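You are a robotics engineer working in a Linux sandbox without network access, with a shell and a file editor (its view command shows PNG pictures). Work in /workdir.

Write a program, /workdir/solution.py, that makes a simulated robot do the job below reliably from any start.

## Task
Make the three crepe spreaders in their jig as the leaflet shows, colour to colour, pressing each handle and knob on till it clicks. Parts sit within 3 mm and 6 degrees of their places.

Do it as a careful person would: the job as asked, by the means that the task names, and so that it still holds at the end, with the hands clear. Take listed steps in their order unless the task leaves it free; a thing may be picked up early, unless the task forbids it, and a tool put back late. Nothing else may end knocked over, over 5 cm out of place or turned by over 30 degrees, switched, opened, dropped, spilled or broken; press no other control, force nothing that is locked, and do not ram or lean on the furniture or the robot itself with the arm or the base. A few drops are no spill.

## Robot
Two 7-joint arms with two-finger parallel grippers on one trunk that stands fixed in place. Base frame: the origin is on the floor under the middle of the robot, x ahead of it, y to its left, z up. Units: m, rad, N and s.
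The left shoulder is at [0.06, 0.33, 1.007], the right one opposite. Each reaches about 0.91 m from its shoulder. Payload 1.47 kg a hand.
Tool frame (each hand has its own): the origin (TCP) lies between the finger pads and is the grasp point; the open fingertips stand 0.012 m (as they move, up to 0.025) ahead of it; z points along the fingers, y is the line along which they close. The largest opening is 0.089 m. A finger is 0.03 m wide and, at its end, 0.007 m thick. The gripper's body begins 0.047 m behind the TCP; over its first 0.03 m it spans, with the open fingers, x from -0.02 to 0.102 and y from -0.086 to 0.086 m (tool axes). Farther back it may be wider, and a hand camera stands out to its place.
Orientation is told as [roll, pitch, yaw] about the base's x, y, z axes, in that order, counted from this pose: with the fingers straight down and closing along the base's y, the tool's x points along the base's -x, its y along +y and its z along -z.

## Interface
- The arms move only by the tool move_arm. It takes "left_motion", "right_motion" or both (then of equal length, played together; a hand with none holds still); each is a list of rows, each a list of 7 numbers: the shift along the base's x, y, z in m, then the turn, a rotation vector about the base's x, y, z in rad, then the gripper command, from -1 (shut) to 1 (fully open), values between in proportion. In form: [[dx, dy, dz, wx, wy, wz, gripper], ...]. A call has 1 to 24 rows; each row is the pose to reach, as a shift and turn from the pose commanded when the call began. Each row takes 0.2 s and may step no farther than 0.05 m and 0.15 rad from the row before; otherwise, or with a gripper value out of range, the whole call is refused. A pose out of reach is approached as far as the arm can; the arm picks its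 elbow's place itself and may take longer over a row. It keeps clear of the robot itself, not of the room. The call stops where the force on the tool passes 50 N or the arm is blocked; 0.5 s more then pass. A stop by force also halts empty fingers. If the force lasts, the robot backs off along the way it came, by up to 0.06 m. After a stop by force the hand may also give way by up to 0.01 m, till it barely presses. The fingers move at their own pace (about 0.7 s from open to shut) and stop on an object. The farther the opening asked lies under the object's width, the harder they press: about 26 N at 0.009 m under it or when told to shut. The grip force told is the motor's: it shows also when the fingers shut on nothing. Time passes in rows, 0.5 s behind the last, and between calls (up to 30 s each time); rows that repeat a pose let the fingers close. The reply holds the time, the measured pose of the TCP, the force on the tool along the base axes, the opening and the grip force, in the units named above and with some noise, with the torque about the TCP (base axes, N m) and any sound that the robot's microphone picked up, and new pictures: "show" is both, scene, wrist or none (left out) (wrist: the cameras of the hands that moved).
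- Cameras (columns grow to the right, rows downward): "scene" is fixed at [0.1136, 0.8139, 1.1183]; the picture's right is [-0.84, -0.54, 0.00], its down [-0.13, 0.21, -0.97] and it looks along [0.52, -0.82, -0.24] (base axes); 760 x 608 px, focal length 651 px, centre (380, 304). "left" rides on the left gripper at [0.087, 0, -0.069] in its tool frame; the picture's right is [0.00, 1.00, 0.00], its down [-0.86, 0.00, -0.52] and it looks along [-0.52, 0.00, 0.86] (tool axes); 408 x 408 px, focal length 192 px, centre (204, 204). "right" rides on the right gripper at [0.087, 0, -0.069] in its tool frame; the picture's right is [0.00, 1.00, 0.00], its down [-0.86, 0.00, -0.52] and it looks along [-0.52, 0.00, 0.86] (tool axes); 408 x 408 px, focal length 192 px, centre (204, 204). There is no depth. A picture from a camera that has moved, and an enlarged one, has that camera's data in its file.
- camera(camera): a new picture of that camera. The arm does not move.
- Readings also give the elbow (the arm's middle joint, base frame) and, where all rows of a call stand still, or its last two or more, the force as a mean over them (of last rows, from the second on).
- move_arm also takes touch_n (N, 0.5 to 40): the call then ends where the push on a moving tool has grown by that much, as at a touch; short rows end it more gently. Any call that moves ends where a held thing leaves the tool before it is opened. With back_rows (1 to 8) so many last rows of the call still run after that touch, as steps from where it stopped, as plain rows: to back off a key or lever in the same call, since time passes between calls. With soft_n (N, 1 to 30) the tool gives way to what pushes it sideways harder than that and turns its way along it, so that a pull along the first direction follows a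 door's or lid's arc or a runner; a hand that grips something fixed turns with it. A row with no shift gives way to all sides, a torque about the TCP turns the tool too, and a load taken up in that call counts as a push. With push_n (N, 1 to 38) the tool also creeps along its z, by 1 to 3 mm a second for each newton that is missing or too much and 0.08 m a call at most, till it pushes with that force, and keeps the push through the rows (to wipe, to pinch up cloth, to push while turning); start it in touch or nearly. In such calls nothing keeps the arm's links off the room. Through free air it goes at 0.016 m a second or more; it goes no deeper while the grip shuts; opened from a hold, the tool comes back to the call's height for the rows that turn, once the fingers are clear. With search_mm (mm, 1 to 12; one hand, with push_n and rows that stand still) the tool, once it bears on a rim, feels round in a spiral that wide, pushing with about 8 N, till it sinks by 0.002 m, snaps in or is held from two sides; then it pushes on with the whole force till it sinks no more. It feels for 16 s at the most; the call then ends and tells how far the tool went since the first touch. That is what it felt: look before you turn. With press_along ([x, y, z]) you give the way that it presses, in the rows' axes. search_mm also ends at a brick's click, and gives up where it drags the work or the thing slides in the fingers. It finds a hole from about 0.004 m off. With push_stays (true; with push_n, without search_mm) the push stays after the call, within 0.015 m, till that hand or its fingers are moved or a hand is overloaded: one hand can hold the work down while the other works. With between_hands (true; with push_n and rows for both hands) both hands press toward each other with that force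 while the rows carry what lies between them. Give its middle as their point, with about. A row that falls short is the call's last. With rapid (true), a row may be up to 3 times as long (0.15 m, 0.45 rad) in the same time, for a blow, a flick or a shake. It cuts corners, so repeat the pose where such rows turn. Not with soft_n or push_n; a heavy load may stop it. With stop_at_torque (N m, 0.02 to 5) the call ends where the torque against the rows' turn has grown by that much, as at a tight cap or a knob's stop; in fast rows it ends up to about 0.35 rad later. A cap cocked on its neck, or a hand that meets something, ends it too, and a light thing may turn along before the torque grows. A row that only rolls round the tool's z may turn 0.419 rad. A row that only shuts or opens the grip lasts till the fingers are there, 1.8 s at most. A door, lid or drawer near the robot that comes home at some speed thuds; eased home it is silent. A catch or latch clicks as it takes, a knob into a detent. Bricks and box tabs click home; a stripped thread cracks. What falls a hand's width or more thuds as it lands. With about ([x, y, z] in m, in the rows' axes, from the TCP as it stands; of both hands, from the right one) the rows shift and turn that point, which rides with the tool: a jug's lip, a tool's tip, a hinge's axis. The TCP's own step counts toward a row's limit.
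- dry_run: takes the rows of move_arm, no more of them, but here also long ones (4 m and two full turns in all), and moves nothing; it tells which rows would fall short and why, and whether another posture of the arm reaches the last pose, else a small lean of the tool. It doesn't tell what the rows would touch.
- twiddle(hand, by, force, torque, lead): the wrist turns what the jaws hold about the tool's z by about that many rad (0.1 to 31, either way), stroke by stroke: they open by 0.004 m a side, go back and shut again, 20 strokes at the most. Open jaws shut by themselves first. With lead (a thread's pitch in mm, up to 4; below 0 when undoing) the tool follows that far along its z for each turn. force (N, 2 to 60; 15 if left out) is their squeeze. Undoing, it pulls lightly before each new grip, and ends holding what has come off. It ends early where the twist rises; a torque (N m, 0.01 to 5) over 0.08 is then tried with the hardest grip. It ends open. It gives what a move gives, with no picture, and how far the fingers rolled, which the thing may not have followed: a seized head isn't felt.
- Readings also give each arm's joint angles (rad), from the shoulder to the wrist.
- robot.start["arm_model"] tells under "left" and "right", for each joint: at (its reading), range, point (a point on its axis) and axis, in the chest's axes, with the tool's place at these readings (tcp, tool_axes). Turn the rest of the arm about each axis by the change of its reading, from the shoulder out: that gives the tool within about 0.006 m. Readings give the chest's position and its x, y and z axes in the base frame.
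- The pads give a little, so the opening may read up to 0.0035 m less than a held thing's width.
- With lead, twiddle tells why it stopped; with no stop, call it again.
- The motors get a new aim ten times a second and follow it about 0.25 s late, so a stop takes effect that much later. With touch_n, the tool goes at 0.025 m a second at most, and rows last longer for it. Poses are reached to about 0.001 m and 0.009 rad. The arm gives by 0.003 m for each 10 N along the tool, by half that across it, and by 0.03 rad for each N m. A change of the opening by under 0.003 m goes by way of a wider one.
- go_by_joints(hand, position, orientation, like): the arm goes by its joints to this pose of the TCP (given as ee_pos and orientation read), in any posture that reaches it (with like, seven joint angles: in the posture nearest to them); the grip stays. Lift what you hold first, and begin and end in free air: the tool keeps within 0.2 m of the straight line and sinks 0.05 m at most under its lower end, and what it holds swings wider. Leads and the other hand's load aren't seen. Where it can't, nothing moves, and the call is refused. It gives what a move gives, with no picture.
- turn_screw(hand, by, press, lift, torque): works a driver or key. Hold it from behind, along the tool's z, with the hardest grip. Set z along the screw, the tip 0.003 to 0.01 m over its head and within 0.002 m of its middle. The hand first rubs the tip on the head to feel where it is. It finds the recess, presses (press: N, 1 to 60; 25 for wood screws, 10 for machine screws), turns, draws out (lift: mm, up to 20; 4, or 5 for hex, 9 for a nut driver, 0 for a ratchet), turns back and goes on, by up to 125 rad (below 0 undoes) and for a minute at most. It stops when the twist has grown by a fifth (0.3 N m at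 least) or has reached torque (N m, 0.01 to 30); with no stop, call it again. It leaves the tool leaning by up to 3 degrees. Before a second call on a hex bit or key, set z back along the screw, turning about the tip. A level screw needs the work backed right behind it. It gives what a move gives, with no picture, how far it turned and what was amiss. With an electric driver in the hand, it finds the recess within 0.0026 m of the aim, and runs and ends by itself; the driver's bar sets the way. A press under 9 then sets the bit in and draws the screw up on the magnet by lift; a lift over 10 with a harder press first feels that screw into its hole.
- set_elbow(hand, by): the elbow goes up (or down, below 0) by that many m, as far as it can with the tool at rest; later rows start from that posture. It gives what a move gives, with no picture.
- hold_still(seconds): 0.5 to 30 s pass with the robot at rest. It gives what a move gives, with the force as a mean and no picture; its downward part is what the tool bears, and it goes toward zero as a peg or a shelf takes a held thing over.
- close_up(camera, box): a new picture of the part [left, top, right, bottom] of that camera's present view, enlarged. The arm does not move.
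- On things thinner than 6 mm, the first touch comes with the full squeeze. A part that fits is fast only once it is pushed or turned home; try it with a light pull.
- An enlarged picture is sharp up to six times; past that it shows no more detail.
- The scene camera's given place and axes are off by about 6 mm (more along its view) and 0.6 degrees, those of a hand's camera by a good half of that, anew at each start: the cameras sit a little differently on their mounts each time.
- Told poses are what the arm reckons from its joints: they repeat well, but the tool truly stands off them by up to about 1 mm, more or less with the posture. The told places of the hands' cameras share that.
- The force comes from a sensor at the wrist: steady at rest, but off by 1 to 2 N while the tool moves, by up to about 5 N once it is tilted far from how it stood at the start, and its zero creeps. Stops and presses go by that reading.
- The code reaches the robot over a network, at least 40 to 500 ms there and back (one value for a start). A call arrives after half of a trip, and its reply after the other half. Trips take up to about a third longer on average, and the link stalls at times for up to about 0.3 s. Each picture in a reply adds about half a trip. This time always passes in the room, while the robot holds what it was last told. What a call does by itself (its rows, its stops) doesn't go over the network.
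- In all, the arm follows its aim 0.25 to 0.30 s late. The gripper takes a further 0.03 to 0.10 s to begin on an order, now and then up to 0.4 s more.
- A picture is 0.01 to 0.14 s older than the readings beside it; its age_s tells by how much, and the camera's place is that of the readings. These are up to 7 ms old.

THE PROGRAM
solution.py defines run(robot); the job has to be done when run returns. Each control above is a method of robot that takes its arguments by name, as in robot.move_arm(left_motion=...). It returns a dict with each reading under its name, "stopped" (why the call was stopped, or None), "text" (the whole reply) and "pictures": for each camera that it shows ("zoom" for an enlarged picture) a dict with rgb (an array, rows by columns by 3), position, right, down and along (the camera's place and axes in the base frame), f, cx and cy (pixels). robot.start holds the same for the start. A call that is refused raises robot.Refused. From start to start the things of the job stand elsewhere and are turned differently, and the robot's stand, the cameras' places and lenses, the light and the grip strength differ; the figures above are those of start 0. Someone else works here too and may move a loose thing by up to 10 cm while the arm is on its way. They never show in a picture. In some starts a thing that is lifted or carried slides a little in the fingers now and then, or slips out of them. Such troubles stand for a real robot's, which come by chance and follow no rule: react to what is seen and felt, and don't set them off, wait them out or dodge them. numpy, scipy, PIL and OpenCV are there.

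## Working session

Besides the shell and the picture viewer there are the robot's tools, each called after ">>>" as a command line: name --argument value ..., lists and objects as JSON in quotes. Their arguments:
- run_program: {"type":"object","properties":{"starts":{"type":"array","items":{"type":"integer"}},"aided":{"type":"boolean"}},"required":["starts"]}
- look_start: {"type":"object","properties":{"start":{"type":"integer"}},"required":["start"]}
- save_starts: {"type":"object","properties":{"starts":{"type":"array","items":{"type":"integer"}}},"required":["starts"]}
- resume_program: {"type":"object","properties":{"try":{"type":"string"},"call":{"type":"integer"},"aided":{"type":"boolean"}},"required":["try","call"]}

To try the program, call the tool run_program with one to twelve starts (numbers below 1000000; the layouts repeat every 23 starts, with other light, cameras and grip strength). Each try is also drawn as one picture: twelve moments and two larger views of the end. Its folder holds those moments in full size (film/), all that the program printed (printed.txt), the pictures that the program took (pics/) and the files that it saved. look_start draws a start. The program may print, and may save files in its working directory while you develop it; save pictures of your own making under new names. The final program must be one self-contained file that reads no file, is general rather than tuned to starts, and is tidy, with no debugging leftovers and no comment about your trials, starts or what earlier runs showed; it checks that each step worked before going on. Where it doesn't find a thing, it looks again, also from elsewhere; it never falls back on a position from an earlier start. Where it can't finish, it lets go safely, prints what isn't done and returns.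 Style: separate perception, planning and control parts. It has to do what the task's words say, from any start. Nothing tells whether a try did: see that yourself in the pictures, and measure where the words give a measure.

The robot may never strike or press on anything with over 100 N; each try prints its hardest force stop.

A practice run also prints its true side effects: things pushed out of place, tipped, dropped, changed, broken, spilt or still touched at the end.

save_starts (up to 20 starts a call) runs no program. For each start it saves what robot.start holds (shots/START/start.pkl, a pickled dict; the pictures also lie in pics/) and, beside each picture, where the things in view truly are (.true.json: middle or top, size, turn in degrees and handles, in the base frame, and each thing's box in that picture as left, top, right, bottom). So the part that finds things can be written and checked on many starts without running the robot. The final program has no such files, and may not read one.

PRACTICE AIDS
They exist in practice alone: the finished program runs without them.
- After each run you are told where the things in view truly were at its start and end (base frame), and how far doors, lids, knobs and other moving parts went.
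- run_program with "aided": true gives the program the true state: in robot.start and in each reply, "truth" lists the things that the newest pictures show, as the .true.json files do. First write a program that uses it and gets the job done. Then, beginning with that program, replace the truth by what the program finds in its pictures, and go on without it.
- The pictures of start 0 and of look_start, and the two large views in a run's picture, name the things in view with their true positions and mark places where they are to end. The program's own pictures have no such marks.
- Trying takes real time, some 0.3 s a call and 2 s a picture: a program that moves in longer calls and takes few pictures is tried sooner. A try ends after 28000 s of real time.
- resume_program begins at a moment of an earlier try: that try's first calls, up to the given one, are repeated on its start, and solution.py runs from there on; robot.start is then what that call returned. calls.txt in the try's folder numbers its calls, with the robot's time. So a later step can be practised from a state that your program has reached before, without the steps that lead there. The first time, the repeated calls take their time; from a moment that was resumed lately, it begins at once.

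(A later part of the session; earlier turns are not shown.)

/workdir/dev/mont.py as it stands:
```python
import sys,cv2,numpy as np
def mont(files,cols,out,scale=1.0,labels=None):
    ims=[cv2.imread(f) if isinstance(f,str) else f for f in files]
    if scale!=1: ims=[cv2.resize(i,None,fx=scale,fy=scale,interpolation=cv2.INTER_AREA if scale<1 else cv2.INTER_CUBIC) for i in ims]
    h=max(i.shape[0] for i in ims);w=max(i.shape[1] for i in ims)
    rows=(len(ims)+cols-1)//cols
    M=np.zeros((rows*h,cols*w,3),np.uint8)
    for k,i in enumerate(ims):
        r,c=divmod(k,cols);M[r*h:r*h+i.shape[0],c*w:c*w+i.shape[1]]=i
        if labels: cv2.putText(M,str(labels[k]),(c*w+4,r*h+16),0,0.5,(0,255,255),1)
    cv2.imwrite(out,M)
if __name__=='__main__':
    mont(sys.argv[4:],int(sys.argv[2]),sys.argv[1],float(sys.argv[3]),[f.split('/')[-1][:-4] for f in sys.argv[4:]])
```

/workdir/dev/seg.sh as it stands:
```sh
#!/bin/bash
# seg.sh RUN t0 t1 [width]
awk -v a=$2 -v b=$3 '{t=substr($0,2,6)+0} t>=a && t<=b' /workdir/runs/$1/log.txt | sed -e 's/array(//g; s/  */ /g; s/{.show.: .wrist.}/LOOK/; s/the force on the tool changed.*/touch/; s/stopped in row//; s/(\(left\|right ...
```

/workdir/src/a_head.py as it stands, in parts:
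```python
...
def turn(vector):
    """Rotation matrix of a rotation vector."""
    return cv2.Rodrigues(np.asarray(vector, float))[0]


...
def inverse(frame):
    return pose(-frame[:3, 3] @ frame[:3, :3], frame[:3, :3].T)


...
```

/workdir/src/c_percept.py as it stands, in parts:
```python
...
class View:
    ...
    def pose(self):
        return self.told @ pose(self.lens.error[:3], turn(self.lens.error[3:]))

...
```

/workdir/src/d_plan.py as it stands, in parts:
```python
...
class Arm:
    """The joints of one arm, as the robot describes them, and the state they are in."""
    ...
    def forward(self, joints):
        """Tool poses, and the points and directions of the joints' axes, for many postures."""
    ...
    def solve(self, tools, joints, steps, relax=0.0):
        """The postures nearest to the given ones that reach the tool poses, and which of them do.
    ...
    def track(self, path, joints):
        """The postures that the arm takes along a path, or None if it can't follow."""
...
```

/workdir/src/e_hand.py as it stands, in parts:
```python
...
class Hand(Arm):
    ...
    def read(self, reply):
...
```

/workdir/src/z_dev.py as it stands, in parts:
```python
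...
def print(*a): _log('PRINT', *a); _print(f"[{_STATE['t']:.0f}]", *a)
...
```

View /workdir/runs/016_start69/film.png

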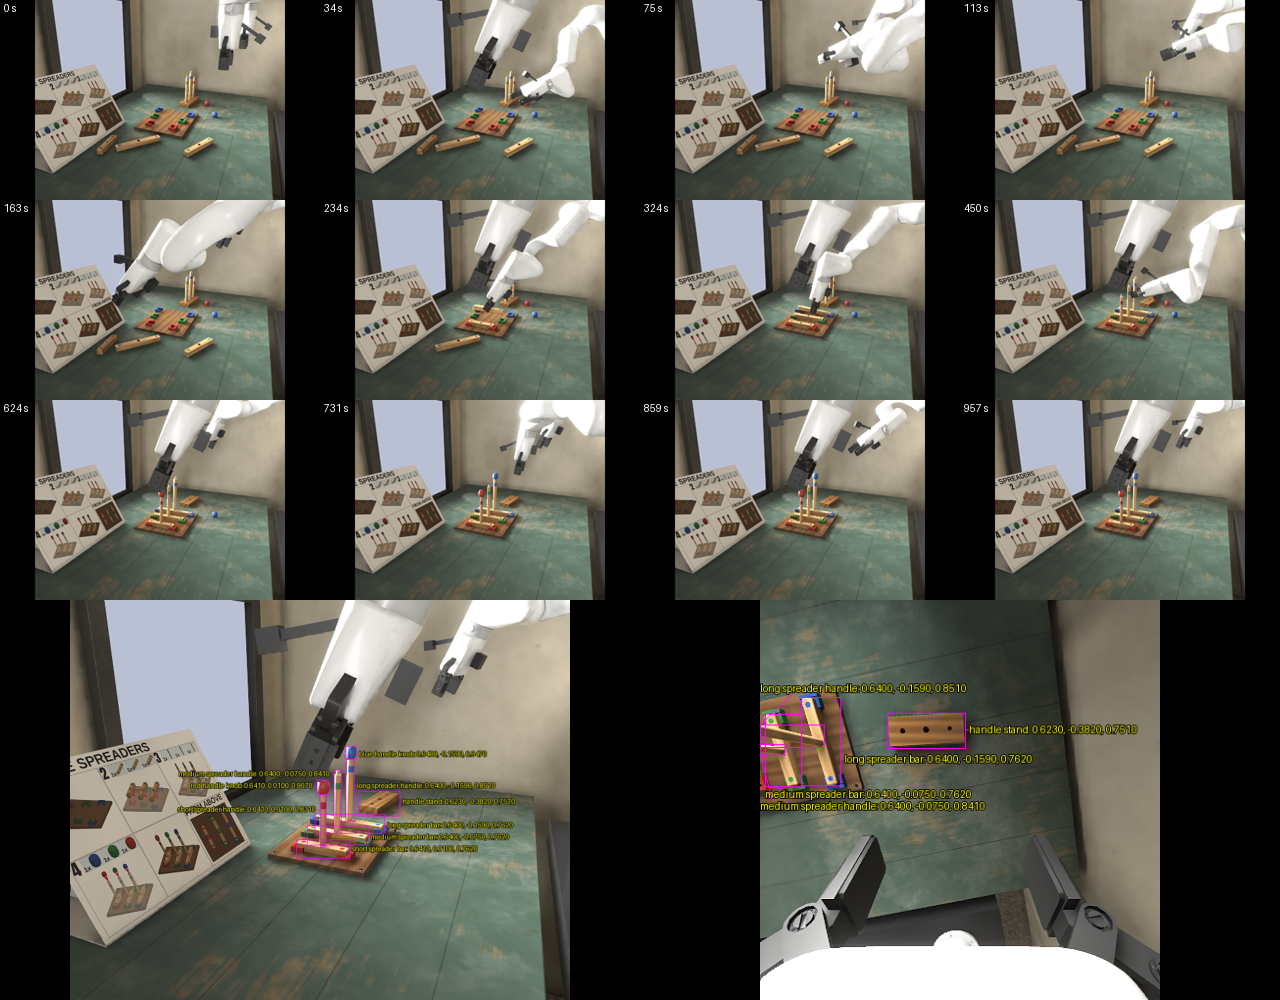

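```bash
cd /workdir && dev/seg.sh 016_start74 274 284 200; echo ....; dev/seg.sh 016_start69 258 270 200; echo ...; dev/seg.sh 016_start75 186 203 220; echo ...; dev/seg.sh 016_start68 380 402 200; echo ...;  dev/seg.sh 016_start78 398 421 200 | cut -c1-170; cat dev/vw.py dev/pl3.py
```

```text
[ 274.0] #109 l 1 [0. 0. 0.] LOOK p=[0.6278, 0.0888, 0.8607] w=0.0295 F=[0.2, 0.0, 0.4] 
[ 274.0] find_again green bar v[22] p=[0.6263 0.0839 0.7595] z=[-0.069 -0.105 -0.992] yaw=28.6 sup=0.88 pnt=0.73 n=109 e=0.57 TRUE c=[0.627, 0.084, 0.771] tilt=90 err=[-0. 0.9 -1.6] (0.1s)
[ 277.9] #110 l 14 [ 0.9 -1.2 -66. ] {'touch_n': 6} p=[0.6294, 0.0872, 0.7947] w=0.0295 F=[-0.2, 0.0, 0.5] q=[0.36 0.72 0.01 1.52 0.15 0.94 0.78] 
[ 279.6] #111 l 2 [0. 0. 0.] p=[0.6294, 0.0872, 0.7949] w=0.0 F=[0.0, 0.1, 0.2] 
[ 279.6] RELEASE
[ 281.2] #112 l 2 [0. 0. 0.] p=[0.6294, 0.0872, 0.795] w=0.0416 F=[-0.3, 0.1, 0.2] 
[ 283.3] #113 l 6 [ 0. 0. 65.] p=[0.6287, 0.0878, 0.8596] w=0.0416 F=[-0.3, 0.4, 0.2] 
[ 283.3] PRINT green bar: the fingers missed it
[ 283.3] FREE_HANDS
[ 283.3] FIT_PART green bar
[ 283.3] FIND green bar
....
[ 259.2] #125 r 11 [ -0.4 0. -223.2] p=[0.6636, 0.1679, 0.837] w=0.0417 F=[0.1, 0.3, -0.2] q=[ 0.55 0.96 0.19 1.19 -0.04 0.52 -0.24] 
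[ 260.1] #126 r 1 [0. 0. 0.] LOOK p=[0.6634, 0.1678, 0.837] w=0.0417 F=[0.1, 0.3, -0.5] 
[ 260.1] find_again blue bar v[27] p=[0.6646 0.1719 0.7601] z=[0.001 0.002 1. ] yaw=51.7 sup=0.93 pnt=0.87 n=195 e=0.32 TRUE c=[0.665, 0.173, 0.75] tilt=0 err=[-0.4 -1.1 0.1] (0.1s)
[ 263.6] #127 r 14 [ -0.5 1.9 -65.6] {'touch_n': 6} p=[0.6629, 0.17, 0.7713] w=0.0417 F=[0.0, 0.1, -0.3] q=[ 0.56 1.08 0.18 1.15 -0.06 0.44 -0.25] 
[ 265.1] #128 r 2 [0. 0. 0.] p=[0.6629, 0.17, 0.7715] w=0.0 F=[-0.2, 0.1, -0.3] 
[ 265.1] RELEASE
[ 266.6] #129 r 2 [0. 0. 0.] p=[0.6629, 0.17, 0.7714] w=0.042 F=[-0.2, 0.2, -0.3] 
[ 268.4] #130 r 6 [ 0. 0. 65.] p=[0.6632, 0.1698, 0.8365] w=0.042 F=[-0.1, 0.3, -0.3] 
[ 268.4] PRINT blue bar: the fingers missed it
[ 268.4] FREE_HANDS
[ 268.4] FIT_PART blue bar
[ 268.4] FIND blue bar
...
[ 187.7] #80 l J p=[0.5844, 0.3076, 1.0596] w=0.0415 F=[-0.7, -0.4, 0.0] q=[-1.83 0.26 1.83 1.97 0.18 0.96 -1.04] 
[ 190.6] #81 l 11 [ -0.1 0.5 -222.7] p=[0.5844, 0.3085, 0.8369] w=0.0415 F=[-0.5, -0.7, 0.0] q=[-1.1 0.49 1.05 2.28 0.07 0.36 -1.15] 
[ 191.5] #82 l 1 [0. 0. 0.] LOOK p=[0.5844, 0.3085, 0.8371] w=0.0415 F=[-0.6, -0.4, 0.0] 
[ 191.5] find_again green bar v[18] p=[0.5862 0.3055 0.7601] z=[-0.001 0.001 1. ] yaw=-53.5 sup=1.00 pnt=0.99 n=192 e=0.15 TRUE c=[0.587, 0.305, 0.75] tilt=0 err=[-0.8 0.5 0.1] (0.0s)
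[ 195.2] #83 l 14 [ 0.1 -0.7 -65.8] {'touch_n': 6} p=[0.5848, 0.3075, 0.7714] w=0.0415 F=[-0.4, -0.5, 0.2] q=[-0.94 0.63 0.86 2.27 -0.02 0.22 -1.15] 
[ 196.6] #84 l 2 [0. 0. 0.] p=[0.5847, 0.3073, 0.7714] w=0.022 F=[-0.4, -0.3, -0.1] 
[ 198.1] #85 l 4 [ 0. 0. 40.] p=[0.5839, 0.3074, 0.8111] w=0.022 F=[-0.7, -0.4, -0.9] 
[ 199.0] #86 l 1 [0. 0. 0.] LOOK p=[0.584, 0.3074, 0.811] w=0.022 F=[-0.6, -0.4, -0.7] 
[ 199.0] find_held green bar v[19] p=[0.5533 0.3492 0.7874] z=[-0.161 0.225 0.961] yaw=-53.5 sup=0.49 pnt=0.95 n=50 e=0.74 TRUE c=[0.551, 0.351, 0.79] tilt=0 err=[ 3.9 -4.1 -12.2] (0.7s)
[ 199.0] INSERT
[ 199.0] BRING
[ 199.0] PRINT green bar: it can't be fitted as it is held
[ 199.0] FREE_HANDS
[ 199.0] SET_DOWN
[ 201.8] #88 l 5 [16.4 9.1 -0.7] p=[0.6007, 0.3171, 0.8112] w=0.022 F=[0.2, -0.4, -0.3] 
...
[ 382.6] #180 l 4 [-3.1 49.5 22.7] p=[0.6228, -0.1384, 0.9023] w=0.0143 F=[0.4, -0.5, -0.4] 
[ 382.6] DROP green handle 3 12 [ 0.6228 -0.1384 0.9023]
[ 384.1] #181 l 3 [0. 0. 0.] p=[0.6227, -0.1387, 0.9025] w=0.0308 F=[0.4, -0.2, -0.2] 
[ 385.8] #182 l 3 [0. 0. 0.] p=[0.6227, -0.1387, 0.9025] w=0.0143 F=[0.3, -0.2, -0.2] 
[ 386.7] #183 l 1 [0. 0. 0.] LOOK p=[0.6227, -0.1387, 0.9025] w=0.0143 F=[0.4, -0.4, 0.0] 
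[ 386.7] find_held green handle v[38] p=[ 0.6278 -0.144 0.7429] z=[-0.023 0.038 0.999] yaw=4.2 sup=0.92 pnt=0.51 n=23 e=0.44 TRUE c=[0.627, -0.143, 0.821] tilt=1 err=[-0.8 1.6 -9.1] (2.0s)
[ 391.7] #185 l 14 [ 6.4 187.4 81.1] p=[0.6291, 0.0489, 0.984] w=0.0143 F=[0.4, -0.2, -0.4] q=[-0.93 1.24 1.44 2.04 -1.25 0.2 -0.08] 
[ 392.6] #186 l 1 [0. 0. 0.] LOOK p=[0.6291, 0.0487, 0.9836] w=0.0143 F=[0.4, -0.2, -0.6] 
[ 392.6] find_held green handle v[39] p=[0.6305 0.0485 0.8393] z=[ 0.009 -0.006 1. ] yaw=-16.1 sup=0.83 pnt=0.46 n=25 e=0.40 TRUE c=[0.631, 0.046, 0.902] tilt=2 err=[0.1 2.1 6.3] (1.9s)
[ 394.7] #188 l 2 [ -1. 1.3 -15.4] p=[0.6284, 0.0499, 0.9677] w=0.0143 F=[0.4, 0.0, -0.7] 
[ 395.6] #189 l 1 [0. 0. 0.] LOOK p=[0.6283, 0.0499, 0.9679] w=0.0143 F=[0.5, -0.2, -0.5] 
[ 395.6] find_held green handle v[40] p=[0.6305 0.0486 0.8235] z=[ 0.004 -0.001 1. ] yaw=-16.1 sup=0.83 pnt=0.46 n=25 e=0.37 TRUE c=[0.63, 0.047, 0.886] tilt=1 err=[0.8 1.6 6.5] (0.6s)
[ 395.6] find_base green bar v[40, 41] None TRUE c=[0.641, 0.025, 0.762] tilt=0 (0.0s)
[ 399.0] #191 l 9 [ 11.8 -21.5 -34.6] {'touch_n': 6} p=[0.6397, 0.0288, 0.9342] w=0.0143 F=[0.2, -0.5, -0.1] 
[ 399.9] #192 l 1 [0. 0. 0.] LOOK p=[0.6396, 0.0288, 0.9342] w=0.0143 F=[0.2, -0.5, -0.2] 
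[ 399.9] find_held green handle v[42] None TRUE c=[0.642, 0.026, 0.853] tilt=1 (1.0s)
[ 399.9] PRINT green handle: it isn't seen in the fingers
[ 399.9] FREE_HANDS
[ 399.9] SET_DOWN
...
[ 402.4] #187 l 1 [0. 0. 0.] LOOK p=[0.5491, -0.1473, 0.8085] w=0.0143 F=[0.0, -0.2, -0.3] 
[ 402.4] find_held green handle v[42] p=[ 0.6277 -0.1428 0.788 ] z=[-0.996 -0.084 -0.012] yaw=-79.9 sup=0.79 pnt=0.92 n=124 e=0.29 TRUE c=[0.559, -0.149, 0.787] tilt=90 e
[ 402.4] DRY left hand would fall short: row 14, 15, 16, 17, 18 (row 14: joint 7 at its end (1 is at the shoulder); short by 0.003 m and 1.868 rad; another posture of the
[ 402.4] DRY left hand would fall short: row 14, 15, 16, 17, 18, 19 (row 14: joint 7 at its end (1 is at the shoulder); short by 0.004 m and 1.937 rad; another posture of
[ 402.4] DRY left hand would fall short: row 15, 16, 17, 18, 19, 20 (row 15: joint 7 at its end (1 is at the shoulder); short by 0.002 m and 1.449 rad; another posture of
[ 402.4] DRY left hand would fall short: row 15, 16, 17, 18, 19, 20, 21 (row 15: joint 7 at its end (1 is at the shoulder); short by 0.002 m and 1.571 rad; another postur
[ 407.2] #192 l 1 [0. 0. 0.] LOOK p=[0.5491, -0.1472, 0.8085] w=0.0143 F=[-0.2, -0.1, -0.1] 
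[ 407.2] find_held green handle v[43] p=[ 0.6276 -0.1428 0.7879] z=[-0.996 -0.083 -0.011] yaw=-80.3 sup=0.79 pnt=0.92 n=124 e=0.29 TRUE c=[0.559, -0.149, 0.787] tilt=90 e
[ 407.2] DRY left hand would fall short: row 15, 16, 17 (row 15: joint 7 at its end (1 is at the shoulder); short by 0.004 m and 1.78 rad; another posture of the arm reac
[ 407.2] DRY left hand would fall short: row 15, 16, 17, 18, 19 (row 15: joint 7 at its end (1 is at the shoulder); short by 0.004 m and 1.92 rad; another posture of the 
[ 407.2] DRY left hand would fall short: row 16, 17, 18, 19, 20, 21 (row 16: joint 7 at its end (1 is at the shoulder); short by 0.003 m and 1.553 rad; another posture of
[ 407.2] DRY left hand would fall short: row 16, 17, 18, 19, 20 (row 16: the arm is stretched; short by 0.006 m and 2.758 rad; another posture of the arm reaches the last
[ 414.1] #197 l 1 [0. 0. 0.] LOOK p=[0.5491, -0.1473, 0.8085] w=0.0143 F=[-0.1, 0.0, -0.3] 
[ 414.1] find_held green handle v[44] p=[ 0.6277 -0.1429 0.7878] z=[-0.996 -0.083 -0.011] yaw=-80.2 sup=0.81 pnt=0.92 n=126 e=0.29 TRUE c=[0.559, -0.149, 0.787] tilt=90 e
[ 414.1] DRY left hand would fall short: row 14, 15, 16, 17, 18 (row 14: joint 7 at its end (1 is at the shoulder); short by 0.002 m and 1.868 rad; another posture of the
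[ 414.1] DRY left hand would fall short: row 14, 15, 16, 17, 18, 19 (row 14: joint 7 at its end (1 is at the shoulder); short by 0.004 m and 1.937 rad; another posture of
[ 414.1] DRY left hand would fall short: row 15, 16, 17, 18, 19, 20 (row 15: joint 7 at its end (1 is at the shoulder); short by 0.001 m and 1.449 rad; another posture of
[ 414.1] DRY left hand would fall short: row 15, 16, 17, 18, 19, 20, 21 (row 15: joint 7 at its end (1 is at the shoulder); short by 0.002 m and 1.571 rad; another postur
[ 418.7] #202 l 1 [0. 0. 0.] LOOK p=[0.5491, -0.1473, 0.8085] w=0.0143 F=[0.2, 0.1, -0.3] 
[ 418.7] find_held green handle v[45] p=[ 0.6277 -0.1429 0.7878] z=[-0.996 -0.083 -0.011] yaw=-80.4 sup=0.80 pnt=0.92 n=125 e=0.29 TRUE c=[0.559, -0.149, 0.787] tilt=90 e
[ 418.7] PRINT green handle: it couldn't be brought there
[ 418.7] FREE_HANDS
[ 418.7] SET_DOWN
exec(open('/workdir/dev/load.py').read())
def loadviews(run):
    D=pickle.load(open(glob.glob(f'/workdir/runs/{run}*/views.pkl')[0],'rb'))
    out=[]
    for d in D:
        l=Lens();l.error=d['lens'].copy()
        v=View(d['picture'],l,d['tool'],d['opening']);v.d=d;out.append(v)
    return out
def world_at(v):
    w=World()
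    for t in (w.jig,w.leaflet,w.stand,*w.parts): t.pose=v.d['poses'][str(t)]
    return w
def thing(w,name): return next(t for t in (w.jig,w.leaflet,w.stand,*w.parts) if str(t)==name)
def truth(v,name):
    T=v.d['truth'];T=T['things'] if isinstance(T,dict) and 'things' in T else T
    c,k=name.split();n={'red':'short','green':'medium','blue':'long'}[c]
    nm=f'{c} handle knob' if k=='knob' else f'{n} spreader {k}'
    return next((t for t in T if t['name']==nm),None)
def bgr(v,k=1): return cv2.resize(v.rgb[:,:,::-1].astype(np.uint8),None,fx=k,fy=k,interpolation=cv2.INTER_CUBIC)
import sys
__name__='x'
exec(open('/workdir/dev/lay.py').read())
JY={0:-.074,1:-.074,2:-.025,3:.077,4:.026,5:.08,6:-.074,7:.026,8:.075,9:.026,10:.075,11:.026,12:.127,13:.08,14:.026,15:-.074,16:-.074,17:.125,18:.026,19:.026,20:-.074,21:.077,22:.026}
kind,seed,count=sys.argv[1],int(sys.argv[2]),int(sys.argv[3]);where=sys.argv[4] if len(sys.argv)>4 else 'any'
def setup(n):
    s=pickle.load(open(f'/workdir/shots/{n}/start.pkl','rb'));w=world_of(n)
    w.jig.pose=pose((.64,JY[n],TABLE));w.leaflet.pose=pose((.792,JY[n]+.366,TABLE))
    arms=[Arm(s,a) for a in('left','right')]
    for a in arms: a.set_home(w); a.tool,a.joints=a.home,a.home_joints
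    return w,Planner(w,arms)
def drop(w,part,rng):
    for _ in range(5000):
        a=part.pose[:2,3];b=w.seat(part)[:2,3]
        xy=b+rng.uniform(-1,1,2)*(.1,.1) if where=='jig' else a+(b-a)*rng.uniform(0,1)+rng.normal(0,.04,2)
        R={'knob':[turn(Y*1.571),turn(Y*1.571),turn(Y*2.6),np.eye(3),turn(Y*3.14)][rng.choice(5,p=[.3,.3,.25,.1,.05])],'handle':turn(Y*1.571),'bar':turn(X*1.571*rng.choice([0,1,3,2],p=[.2,.3,.3,.2]))}[kind]
        B=Boxes(w.boxes([part]));best=None;yaw=rng.uniform(0,6.28)
        for h in (0,.012,.026,.032):
            at=pose((*xy,0),turn(Z*yaw))@part.lying(R,TABLE+h);c=carry(at,part.shape.balls[:,:3])
            if (B.distance(c)-part.shape.balls[:,3]).min()>-.0005:
                if h<.02 or kind!='knob': return at
                break
def settle(part,at):
    R=at[:3,:3]
    if kind=='knob' and is_upright(at): R=np.eye(3)
    if kind=='bar':
        k=max(((i,s) for i in (1,2) for s in (1,-1)),key=lambda t:t[1]*R[2,t[0]]);u=k[1]*R[:,k[0]]
        R=turn(unit(np.cross(u,Z))*angle_between(u,Z))@R
    return pose((*carry(at,part.middle)[:2],0))@part.lying(R,TABLE)
def st(part): c=carry(part.pose,part.middle);return f"({c[0]:.3f},{c[1]-JY[n]:.3f},{c[2]:.3f} t{np.degrees(angle_between(part.pose[:3,2],Z)):.0f} h{heading_of(part.pose[:3,0 if kind=='bar' else 2]):.1f})"
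for it in range(seed,seed+count):
    rng=np.random.default_rng(it);n=int(rng.integers(23));w,P=setup(n)
    part=getattr(w,kind+'s')[int(rng.integers(3))]
    for p in w.parts[:w.parts.index(part)]: p.pose=w.seat(p)
    part.pose=drop(w,part,rng);t=time.time();out=[];ok=False
    for step in range(5):
        out.append(st(part))
        p=P.pick(part,[w.seat(part)])
        if p: ok=True;out.append(f'-> {p.arm.side[0]}+{(p.opening-part.width)*1000:.0f} d{(p.grip[:3,2]@(p.grip[:3,3]-part.middle)+fingertip(part.width))*1000:.0f} tau{angle_between(p.grip[:3,2],-Z):.2f}');break
        true=part.pose;p=next(filter(None,(P.pick(part,g,True) for g in P.rests(part,part.pose))),None)
        if p is None and kind=='knob':
            part.pose=part.turned(part.pose,np.eye(3));p=P.pick(part,next(P.rests(part,part.pose)),True);out.append('ball')
        if p is None: break
        tool=part.pose@p.grip;hold=inverse(tool)@true;up=shifted(tool,Z*LIFT);q=p.arm.solve(up[None],p.arm.easiest(tool[None])[0],10)[0][0]
        pl=next(filter(None,(P.place(p.arm,part,hold,g,up,q) for g in P.rests(part,up@hold))),None)
        if pl is None: out.append('noplace');break
        out.append(f'{p.arm.side[0]}+{(p.opening-part.width)*1000:.0f} d{(p.grip[:3,2]@(p.grip[:3,3]-part.middle)+fingertip(part.width))*1000:.0f} t{np.degrees(angle_between(pl.goal[:3,2],Z)):.0f}')
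        part.pose=settle(part,pl.goal@pl.spin)
    print(it,n,part,'OK' if ok else 'FAIL',*out,f'{time.time()-t:.0f}s',flush=True)
```

```bash
cd /workdir && export OMP_NUM_THREADS=1 OPENBLAS_NUM_THREADS=1 && cat > dev/mv.py <<'EOF'
exec(open('/workdir/dev/load.py').read())
def path_of(m):
    rows=np.array(m[4][m[1]+'_motion']);T=m[3]
    return [pose(T[:3,3]+r[:3],turn(r[3:6])@T[:3,:3]) for r in rows]
if __name__=='__main__':
  arms={s:Arm(_s,s) for s in('left','right')}
  tot=0;devs=[]
  for d in sorted(glob.glob(f'/workdir/runs/{sys.argv[1]}*')):
    M=pickle.load(open(d+'/moves.pkl','rb'))
    for m in M:
        rows=np.array(m[4][m[1]+'_motion'])
        if m[5] is None:
            if 'fall short' in m[6]:
                jump=np.linalg.norm(np.diff(rows[:,3:6],axis=0),axis=1).max() if len(rows)>1 else 0
                print(d[-7:],m[0],'DRY jump %.2f'%jump,np.round(m[2],2),m[6][:110])
            continue
        if len(rows)<5 or m[6]: continue
        a=arms[m[1]];p=path_of(m);q=np.array(m[2])
        off=inverse(m[3])@a.forward(q[None])[0][0]
        t=a.track([x@off for x in p],q)
        if t is None: print(d[-7:],m[0],'track None');continue
        e=a.forward(np.array([t[-1],m[5]]))[1][:,3];dv=np.linalg.norm(e[0]-e[1]);devs.append(dv)
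        if dv>0.06: print(d[-7:],m[0],m[1][0],len(rows),'%.3f'%dv,'from',np.round(q,2),'model',t[-1].round(2),'true',np.round(m[5],2))
  print(len(devs),np.percentile(devs,[50,90,99]))
EOF
python3 dev/mv.py 016 | cut -c1-250 | tail -70; grep -c "arm was blocked" runs/016*/log.txt
```

```text
start68 194 l 22 0.138 from [-0.8   1.24  1.27  1.96 -1.34  0.06 -0.02] model [-1.36  0.26  0.68  2.56 -1.76 -0.98  0.44] true [-1.92  0.7   1.31  2.49 -2.18 -0.55  0.76]
start71 230 track None
start76 208 track None
start77 16 track None
start78 183 DRY jump 6.08 [ 0.52  0.81  0.36  1.42 -0.4   0.79 -2.05] left hand would fall short: row 15, 16, 17 (row 15: joint 7 at its end (1 is at the shoulder); short by 0.004 
start78 184 DRY jump 6.06 [ 0.52  0.81  0.36  1.42 -0.4   0.79 -2.05] left hand would fall short: row 15, 16, 17, 18, 19 (row 15: joint 7 at its end (1 is at the shoulder); short b
start78 185 DRY jump 6.07 [ 0.52  0.81  0.36  1.42 -0.4   0.79 -2.05] left hand would fall short: row 16, 17, 18, 19, 20, 21 (row 16: joint 7 at its end (1 is at the shoulder); sho
start78 186 DRY jump 6.06 [ 0.52  0.81  0.36  1.42 -0.4   0.79 -2.05] left hand would fall short: row 16, 17, 18, 19, 20 (row 16: the arm is stretched; short by 0.006 m and 2.793 r
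start78 188 DRY jump 6.05 [ 0.52  0.81  0.36  1.42 -0.4   0.79 -2.05] left hand would fall short: row 14, 15, 16, 17, 18 (row 14: joint 7 at its end (1 is at the shoulder); short b
start78 189 DRY jump 6.04 [ 0.52  0.81  0.36  1.42 -0.4   0.79 -2.05] left hand would fall short: row 14, 15, 16, 17, 18, 19 (row 14: joint 7 at its end (1 is at the shoulder); sho
start78 190 DRY jump 6.05 [ 0.52  0.81  0.36  1.42 -0.4   0.79 -2.05] left hand would fall short: row 15, 16, 17, 18, 19, 20 (row 15: joint 7 at its end (1 is at the shoulder); sho
start78 191 DRY jump 6.05 [ 0.52  0.81  0.36  1.42 -0.4   0.79 -2.05] left hand would fall short: row 15, 16, 17, 18, 19, 20, 21 (row 15: joint 7 at its end (1 is at the shoulder);
start78 193 DRY jump 6.08 [ 0.52  0.81  0.36  1.42 -0.4   0.79 -2.05] left hand would fall short: row 15, 16, 17 (row 15: joint 7 at its end (1 is at the shoulder); short by 0.004 
start78 194 DRY jump 6.06 [ 0.52  0.81  0.36  1.42 -0.4   0.79 -2.05] left hand would fall short: row 15, 16, 17, 18, 19 (row 15: joint 7 at its end (1 is at the shoulder); short b
start78 195 DRY jump 6.07 [ 0.52  0.81  0.36  1.42 -0.4   0.79 -2.05] left hand would fall short: row 16, 17, 18, 19, 20, 21 (row 16: joint 7 at its end (1 is at the shoulder); sho
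start78 196 DRY jump 6.06 [ 0.52  0.81  0.36  1.42 -0.4   0.79 -2.05] left hand would fall short: row 16, 17, 18, 19, 20 (row 16: the arm is stretched; short by 0.006 m and 2.758 r
start78 198 DRY jump 6.05 [ 0.52  0.81  0.36  1.42 -0.4   0.79 -2.05] left hand would fall short: row 14, 15, 16, 17, 18 (row 14: joint 7 at its end (1 is at the shoulder); short b
start78 199 DRY jump 6.04 [ 0.52  0.81  0.36  1.42 -0.4   0.79 -2.05] left hand would fall short: row 14, 15, 16, 17, 18, 19 (row 14: joint 7 at its end (1 is at the shoulder); sho
start78 200 DRY jump 6.05 [ 0.52  0.81  0.36  1.42 -0.4   0.79 -2.05] left hand would fall short: row 15, 16, 17, 18, 19, 20 (row 15: joint 7 at its end (1 is at the shoulder); sho
start78 201 DRY jump 6.05 [ 0.52  0.81  0.36  1.42 -0.4   0.79 -2.05] left hand would fall short: row 15, 16, 17, 18, 19, 20, 21 (row 15: joint 7 at its end (1 is at the shoulder);
start79 22 track None
1806 [0.0009 0.0029 0.0083]
runs/016_start68/log.txt:0
runs/016_start69/log.txt:0
runs/016_start70/log.txt:0
runs/016_start71/log.txt:0
runs/016_start72/log.txt:0
runs/016_start73/log.txt:0
runs/016_start74/log.txt:0
runs/016_start75/log.txt:0
runs/016_start76/log.txt:0
runs/016_start77/log.txt:0
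runs/016_start78/log.txt:0
runs/016_start79/log.txt:0
```

```bash
cd /workdir && export OMP_NUM_THREADS=1 OPENBLAS_NUM_THREADS=1 && cat > /tmp/mv2.py <<'EOF'
__name__='x'
exec(open('/workdir/dev/mv.py').read())
arms={s:Arm(_s,s) for s in('left','right')}
print(arms['left'].limits.T)
R=[]
for d in sorted(glob.glob('/workdir/runs/016*')):
    for m in pickle.load(open(d+'/moves.pkl','rb')):
        rows=np.array(m[4][m[1]+'_motion'])
        if m[5] is None or len(rows)<5 or m[6]: continue
        a=arms[m[1]];p=path_of(m);q=np.array(m[2]);off=inverse(m[3])@a.forward(q[None])[0][0]
        t=a.track([x@off for x in p],q)
        if t is None: print(d[-7:],m[0],q.round(2),np.round(m[5],2));continue
        e=a.forward(np.array([t[-1],m[5]]))[1][:,3];t=np.vstack([q,t])
        R.append((np.linalg.norm(e[0]-e[1]),np.abs(t[:,0]).max(),np.abs(t[:,2]).max(),t[:,3].max(),np.abs(t[:,4]).max(),t[:,5].min(),np.abs(t[:,6]).max(),np.abs(np.diff(t,axis=0)).max(),int(d[-2:]),m[0]))
R=np.array(R);np.set_printoptions(precision=3)
print('dev q1 q3 q4 q5 q6min q7 step');print(R[np.argsort(-R[:,0])[:14]])
for k,n,th in((1,'q1',(1.5,2,2.4)),(2,'q3',(1.5,2,2.4)),(3,'q4',(2.4,2.6,2.8)),(4,'q5',(1.5,2,2.4,2.7)),(6,'q7',(1.5,2,2.4,2.7))): print(n,[(t,int((R[:,k]>t).sum())) for t in th])
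print('q6',[(t,int((R[:,5]<t).sum())) for t in (-.3,-.5,-.7,-.9,-1.1)])
print(R[R[:,5]<-.75])
EOF
python3 /tmp/mv2.py; grep -h -B6 "arm was blocked" runs/015_start64/log.txt runs/014_start51/log.txt | grep 'q=' | cut -c1-230
```

```text
[[-3.0543 -2.0246 -3.0543 -0.0524 -3.0543 -1.6581 -3.0543]
 [ 3.0543  2.0595  3.0543  3.1591  3.0543  3.1067  3.0543]]
start71 230 [-0.33 -0.08  0.33  1.88 -2.86 -0.72  2.74] [-2.08 -0.45  1.9   2.58 -1.12 -0.65  0.98]
start76 208 [-1.15  0.44  1.89  2.25 -1.08  0.3   0.73] [-0.25  0.57  0.91  2.14 -2.56  0.25  2.11]
start77 16 [ 0.58  0.82  0.08  0.61 -0.06  1.56  0.02] [ 0.56  0.7   0.08  1.18 -0.06  1.11  0.02]
start79 22 [ 0.58  0.82  0.1   0.62 -0.08  1.56  0.02] [ 0.55  0.71  0.11  1.17 -0.08  1.12  0.03]
dev q1 q3 q4 q5 q6min q7 step
[[  0.138   1.36    1.31    2.593   1.756  -0.978   0.443   0.283  68.    194.   ]
 [  0.032   1.388   1.67    2.536   1.153  -1.283   2.245   0.27   70.    326.   ]
 [  0.017   0.508   0.84    1.37    2.121  -1.26    2.159   0.27   70.    240.   ]
 [  0.014   0.041   0.152   2.605   0.258  -1.33    0.143   0.092  71.    212.   ]
 [  0.012   0.04    0.113   2.625   1.379  -1.196   0.858   0.142  74.     42.   ]
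 [  0.012   0.304   0.136   2.515   0.874  -1.083   0.607   0.132  70.    135.   ]
 [  0.012   0.158   0.047   2.577   1.34   -1.208   0.855   0.147  74.    122.   ]
 [  0.012   1.421   1.77    2.447   0.357   0.052   1.625   0.152  68.    220.   ]
 [  0.012   0.088   0.168   2.57    0.946  -1.326   0.523   0.093  68.    232.   ]
 [  0.01    0.042   0.094   2.621   1.373  -1.189   0.859   0.142  72.     42.   ]
 [  0.01    0.248   0.07    2.552   2.091  -0.777   1.689   0.197  77.    322.   ]
 [  0.01    0.58    0.085   1.178   0.062   1.11    0.024   0.182  77.     19.   ]
 [  0.009   0.143   0.185   2.692   2.356  -0.724   2.121   0.349  75.    258.   ]
 [  0.009   0.643   0.129   2.606   0.09   -0.449   0.082   0.078  69.    478.   ]]
q1 [(1.5, 65), (2, 26), (2.4, 1)]
q3 [(1.5, 55), (2, 23), (2.4, 5)]
q4 [(2.4, 320), (2.6, 107), (2.8, 19)]
q5 [(1.5, 181), (2, 120), (2.4, 19), (2.7, 3)]
q7 [(1.5, 344), (2, 108), (2.4, 28), (2.7, 4)]
q6 [(-0.3, 422), (-0.5, 405), (-0.7, 383), (-0.9, 260), (-1.1, 131)]
[[  0.005   0.08    0.156 ...   0.146  68.     16.   ]
 [  0.      0.075   0.136 ...   0.145  68.     19.   ]
 [  0.002   0.795   0.545 ...   0.08   68.     31.   ]
 ...
 [  0.001   0.737   0.017 ...   0.015  79.    725.   ]
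 [  0.001   0.753   0.042 ...   0.043  79.    729.   ]
 [  0.      0.83    0.046 ...   0.08   79.    731.   ]]
[ 447.2]    #207 r J   p=[0.6225, -0.2557, 1.0604] w=0.0368 F=[-0.3, 0.9, 1.1] q=[-0.2   0.12  0.22  1.73 -2.78 -0.5   2.64] 
[ 451.8]    #208 r 22 [  -0.4   -0.3 -226.4]  p=[0.5297, -0.2579, 0.8925] w=0.0461 F=[-0.3, 0.7, 1.1] q=[ 1.53 -0.51 -1.55  2.48 -2.39  0.2   1.84] STOP stopped in row 15 (right hand): the arm was blocked (forearm on something out
[ 565.7]    #256 r 24 [-143.5  -64.    80. ]  p=[0.4397, -0.2341, 0.888] w=0.0256 F=[-0.3, -0.1, -1.0] q=[ 0.01 -0.16  0.27  2.46 -0.04  0.83  1.48] 
[ 570.6]    #257 r 24 [ 97.9 -80.4 -67.6]  p=[0.4393, -0.2626, 0.8865] w=0.0256 F=[-0.3, -0.1, -1.4] q=[ 1.2  -0.41 -0.85  2.61 -0.98  0.86  1.72] STOP stopped in row 8 (right hand): the arm was blocked (forearm on something outsi
```

```bash
cd /workdir && export OMP_NUM_THREADS=1 OPENBLAS_NUM_THREADS=1 && cat > /tmp/mv3.py <<'EOF'
__name__='x'
exec(open('/workdir/dev/mv.py').read())
arms={s:Arm(_s,s) for s in('left','right')}
M=pickle.load(open('/workdir/runs/016_start71/moves.pkl','rb'))
print({m[6][:300] for m in M if m[5] is None})
np.set_printoptions(precision=2)
for run,n in((71,230),(76,208),(68,194)):
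    m=next(m for m in pickle.load(open(f'/workdir/runs/016_start{run}/moves.pkl','rb')) if m[0]==n and m[5] is not None)
    a=arms[m[1]];p=path_of(m);q=np.array(m[2]);off=inverse(m[3])@a.forward(q[None])[0][0]
    print(run,n,m[1],len(p),m[3][:3,3],p[-1][:3,3],'true',np.array(m[5]));print('  ',q)
    for k,x in enumerate(p):
        (q,),(r,)=a.solve((x@off)[None],q[None],6)
        if k%2: print('  ',q,r)
EOF
python3 /tmp/mv3.py
```

```text
{'every row is in reach'}
71 230 right 12 [ 0.52 -0.27  1.06] [ 0.52 -0.27  0.83] true [-2.08 -0.45  1.9   2.58 -1.12 -0.65  0.98]
   [-0.33 -0.08  0.33  1.88 -2.86 -0.72  2.73]
   [-0.33 -0.08  0.33  1.95 -2.84 -0.66  2.71] True
   [-0.32 -0.06  0.31  2.06 -2.78 -0.53  2.62] True
   [-0.31 -0.02  0.28  2.16 -2.67 -0.41  2.48] True
   [-0.36  0.04  0.27  2.28 -2.38 -0.29  2.12] True
   [-1.19  0.24  1.1   2.4  -2.12 -0.06  1.7 ] True
   [-1.2   0.37  1.12  2.41 -2.19  0.06  1.71] True
76 208 left 12 [ 0.48 -0.05  1.06] [ 0.48 -0.05  0.83] true [-0.25  0.57  0.91  2.15 -2.56  0.25  2.11]
   [-1.15  0.44  1.89  2.25 -1.07  0.3   0.73]
   [-1.12  0.37  1.81  2.28 -1.11  0.2   0.77] True
   [-0.9   0.17  1.49  2.32 -1.12 -0.04  0.86] True
   [ 0.53  0.1   0.08  2.44 -0.49 -0.27  0.35] True
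   [ 0.69  0.22 -0.03  2.47 -0.27 -0.41  0.16] True
   [ 0.73  0.36 -0.06  2.46 -0.2  -0.54  0.11] True
   [ 0.74  0.43 -0.07  2.45 -0.18 -0.6   0.1 ] True
68 194 left 22 [0.64 0.03 0.93] [0.45 0.32 0.95] true [-1.92  0.7   1.31  2.49 -2.18 -0.55  0.76]
   [-0.8   1.24  1.27  1.96 -1.34  0.06 -0.02]
   [-0.82  1.23  1.31  1.97 -1.31  0.09 -0.03] True
   [-0.83  1.03  1.21  2.08 -1.47 -0.1   0.25] True
   [-0.69  0.64  0.95  2.26 -1.2  -0.46  0.23] True
   [-0.68  0.55  0.93  2.35 -1.12 -0.53  0.18] True
   [-0.82  0.48  0.94  2.44 -1.19 -0.6   0.23] True
   [-0.95  0.41  0.93  2.51 -1.29 -0.68  0.28] True
   [-1.07  0.34  0.9   2.56 -1.39 -0.75  0.33] True
   [-1.17  0.29  0.85  2.58 -1.49 -0.83  0.37] True
   [-1.25  0.26  0.79  2.59 -1.6  -0.9   0.4 ] True
   [-1.33  0.25  0.72  2.58 -1.7  -0.95  0.43] True
   [-1.36  0.26  0.68  2.56 -1.76 -0.98  0.44] True
```

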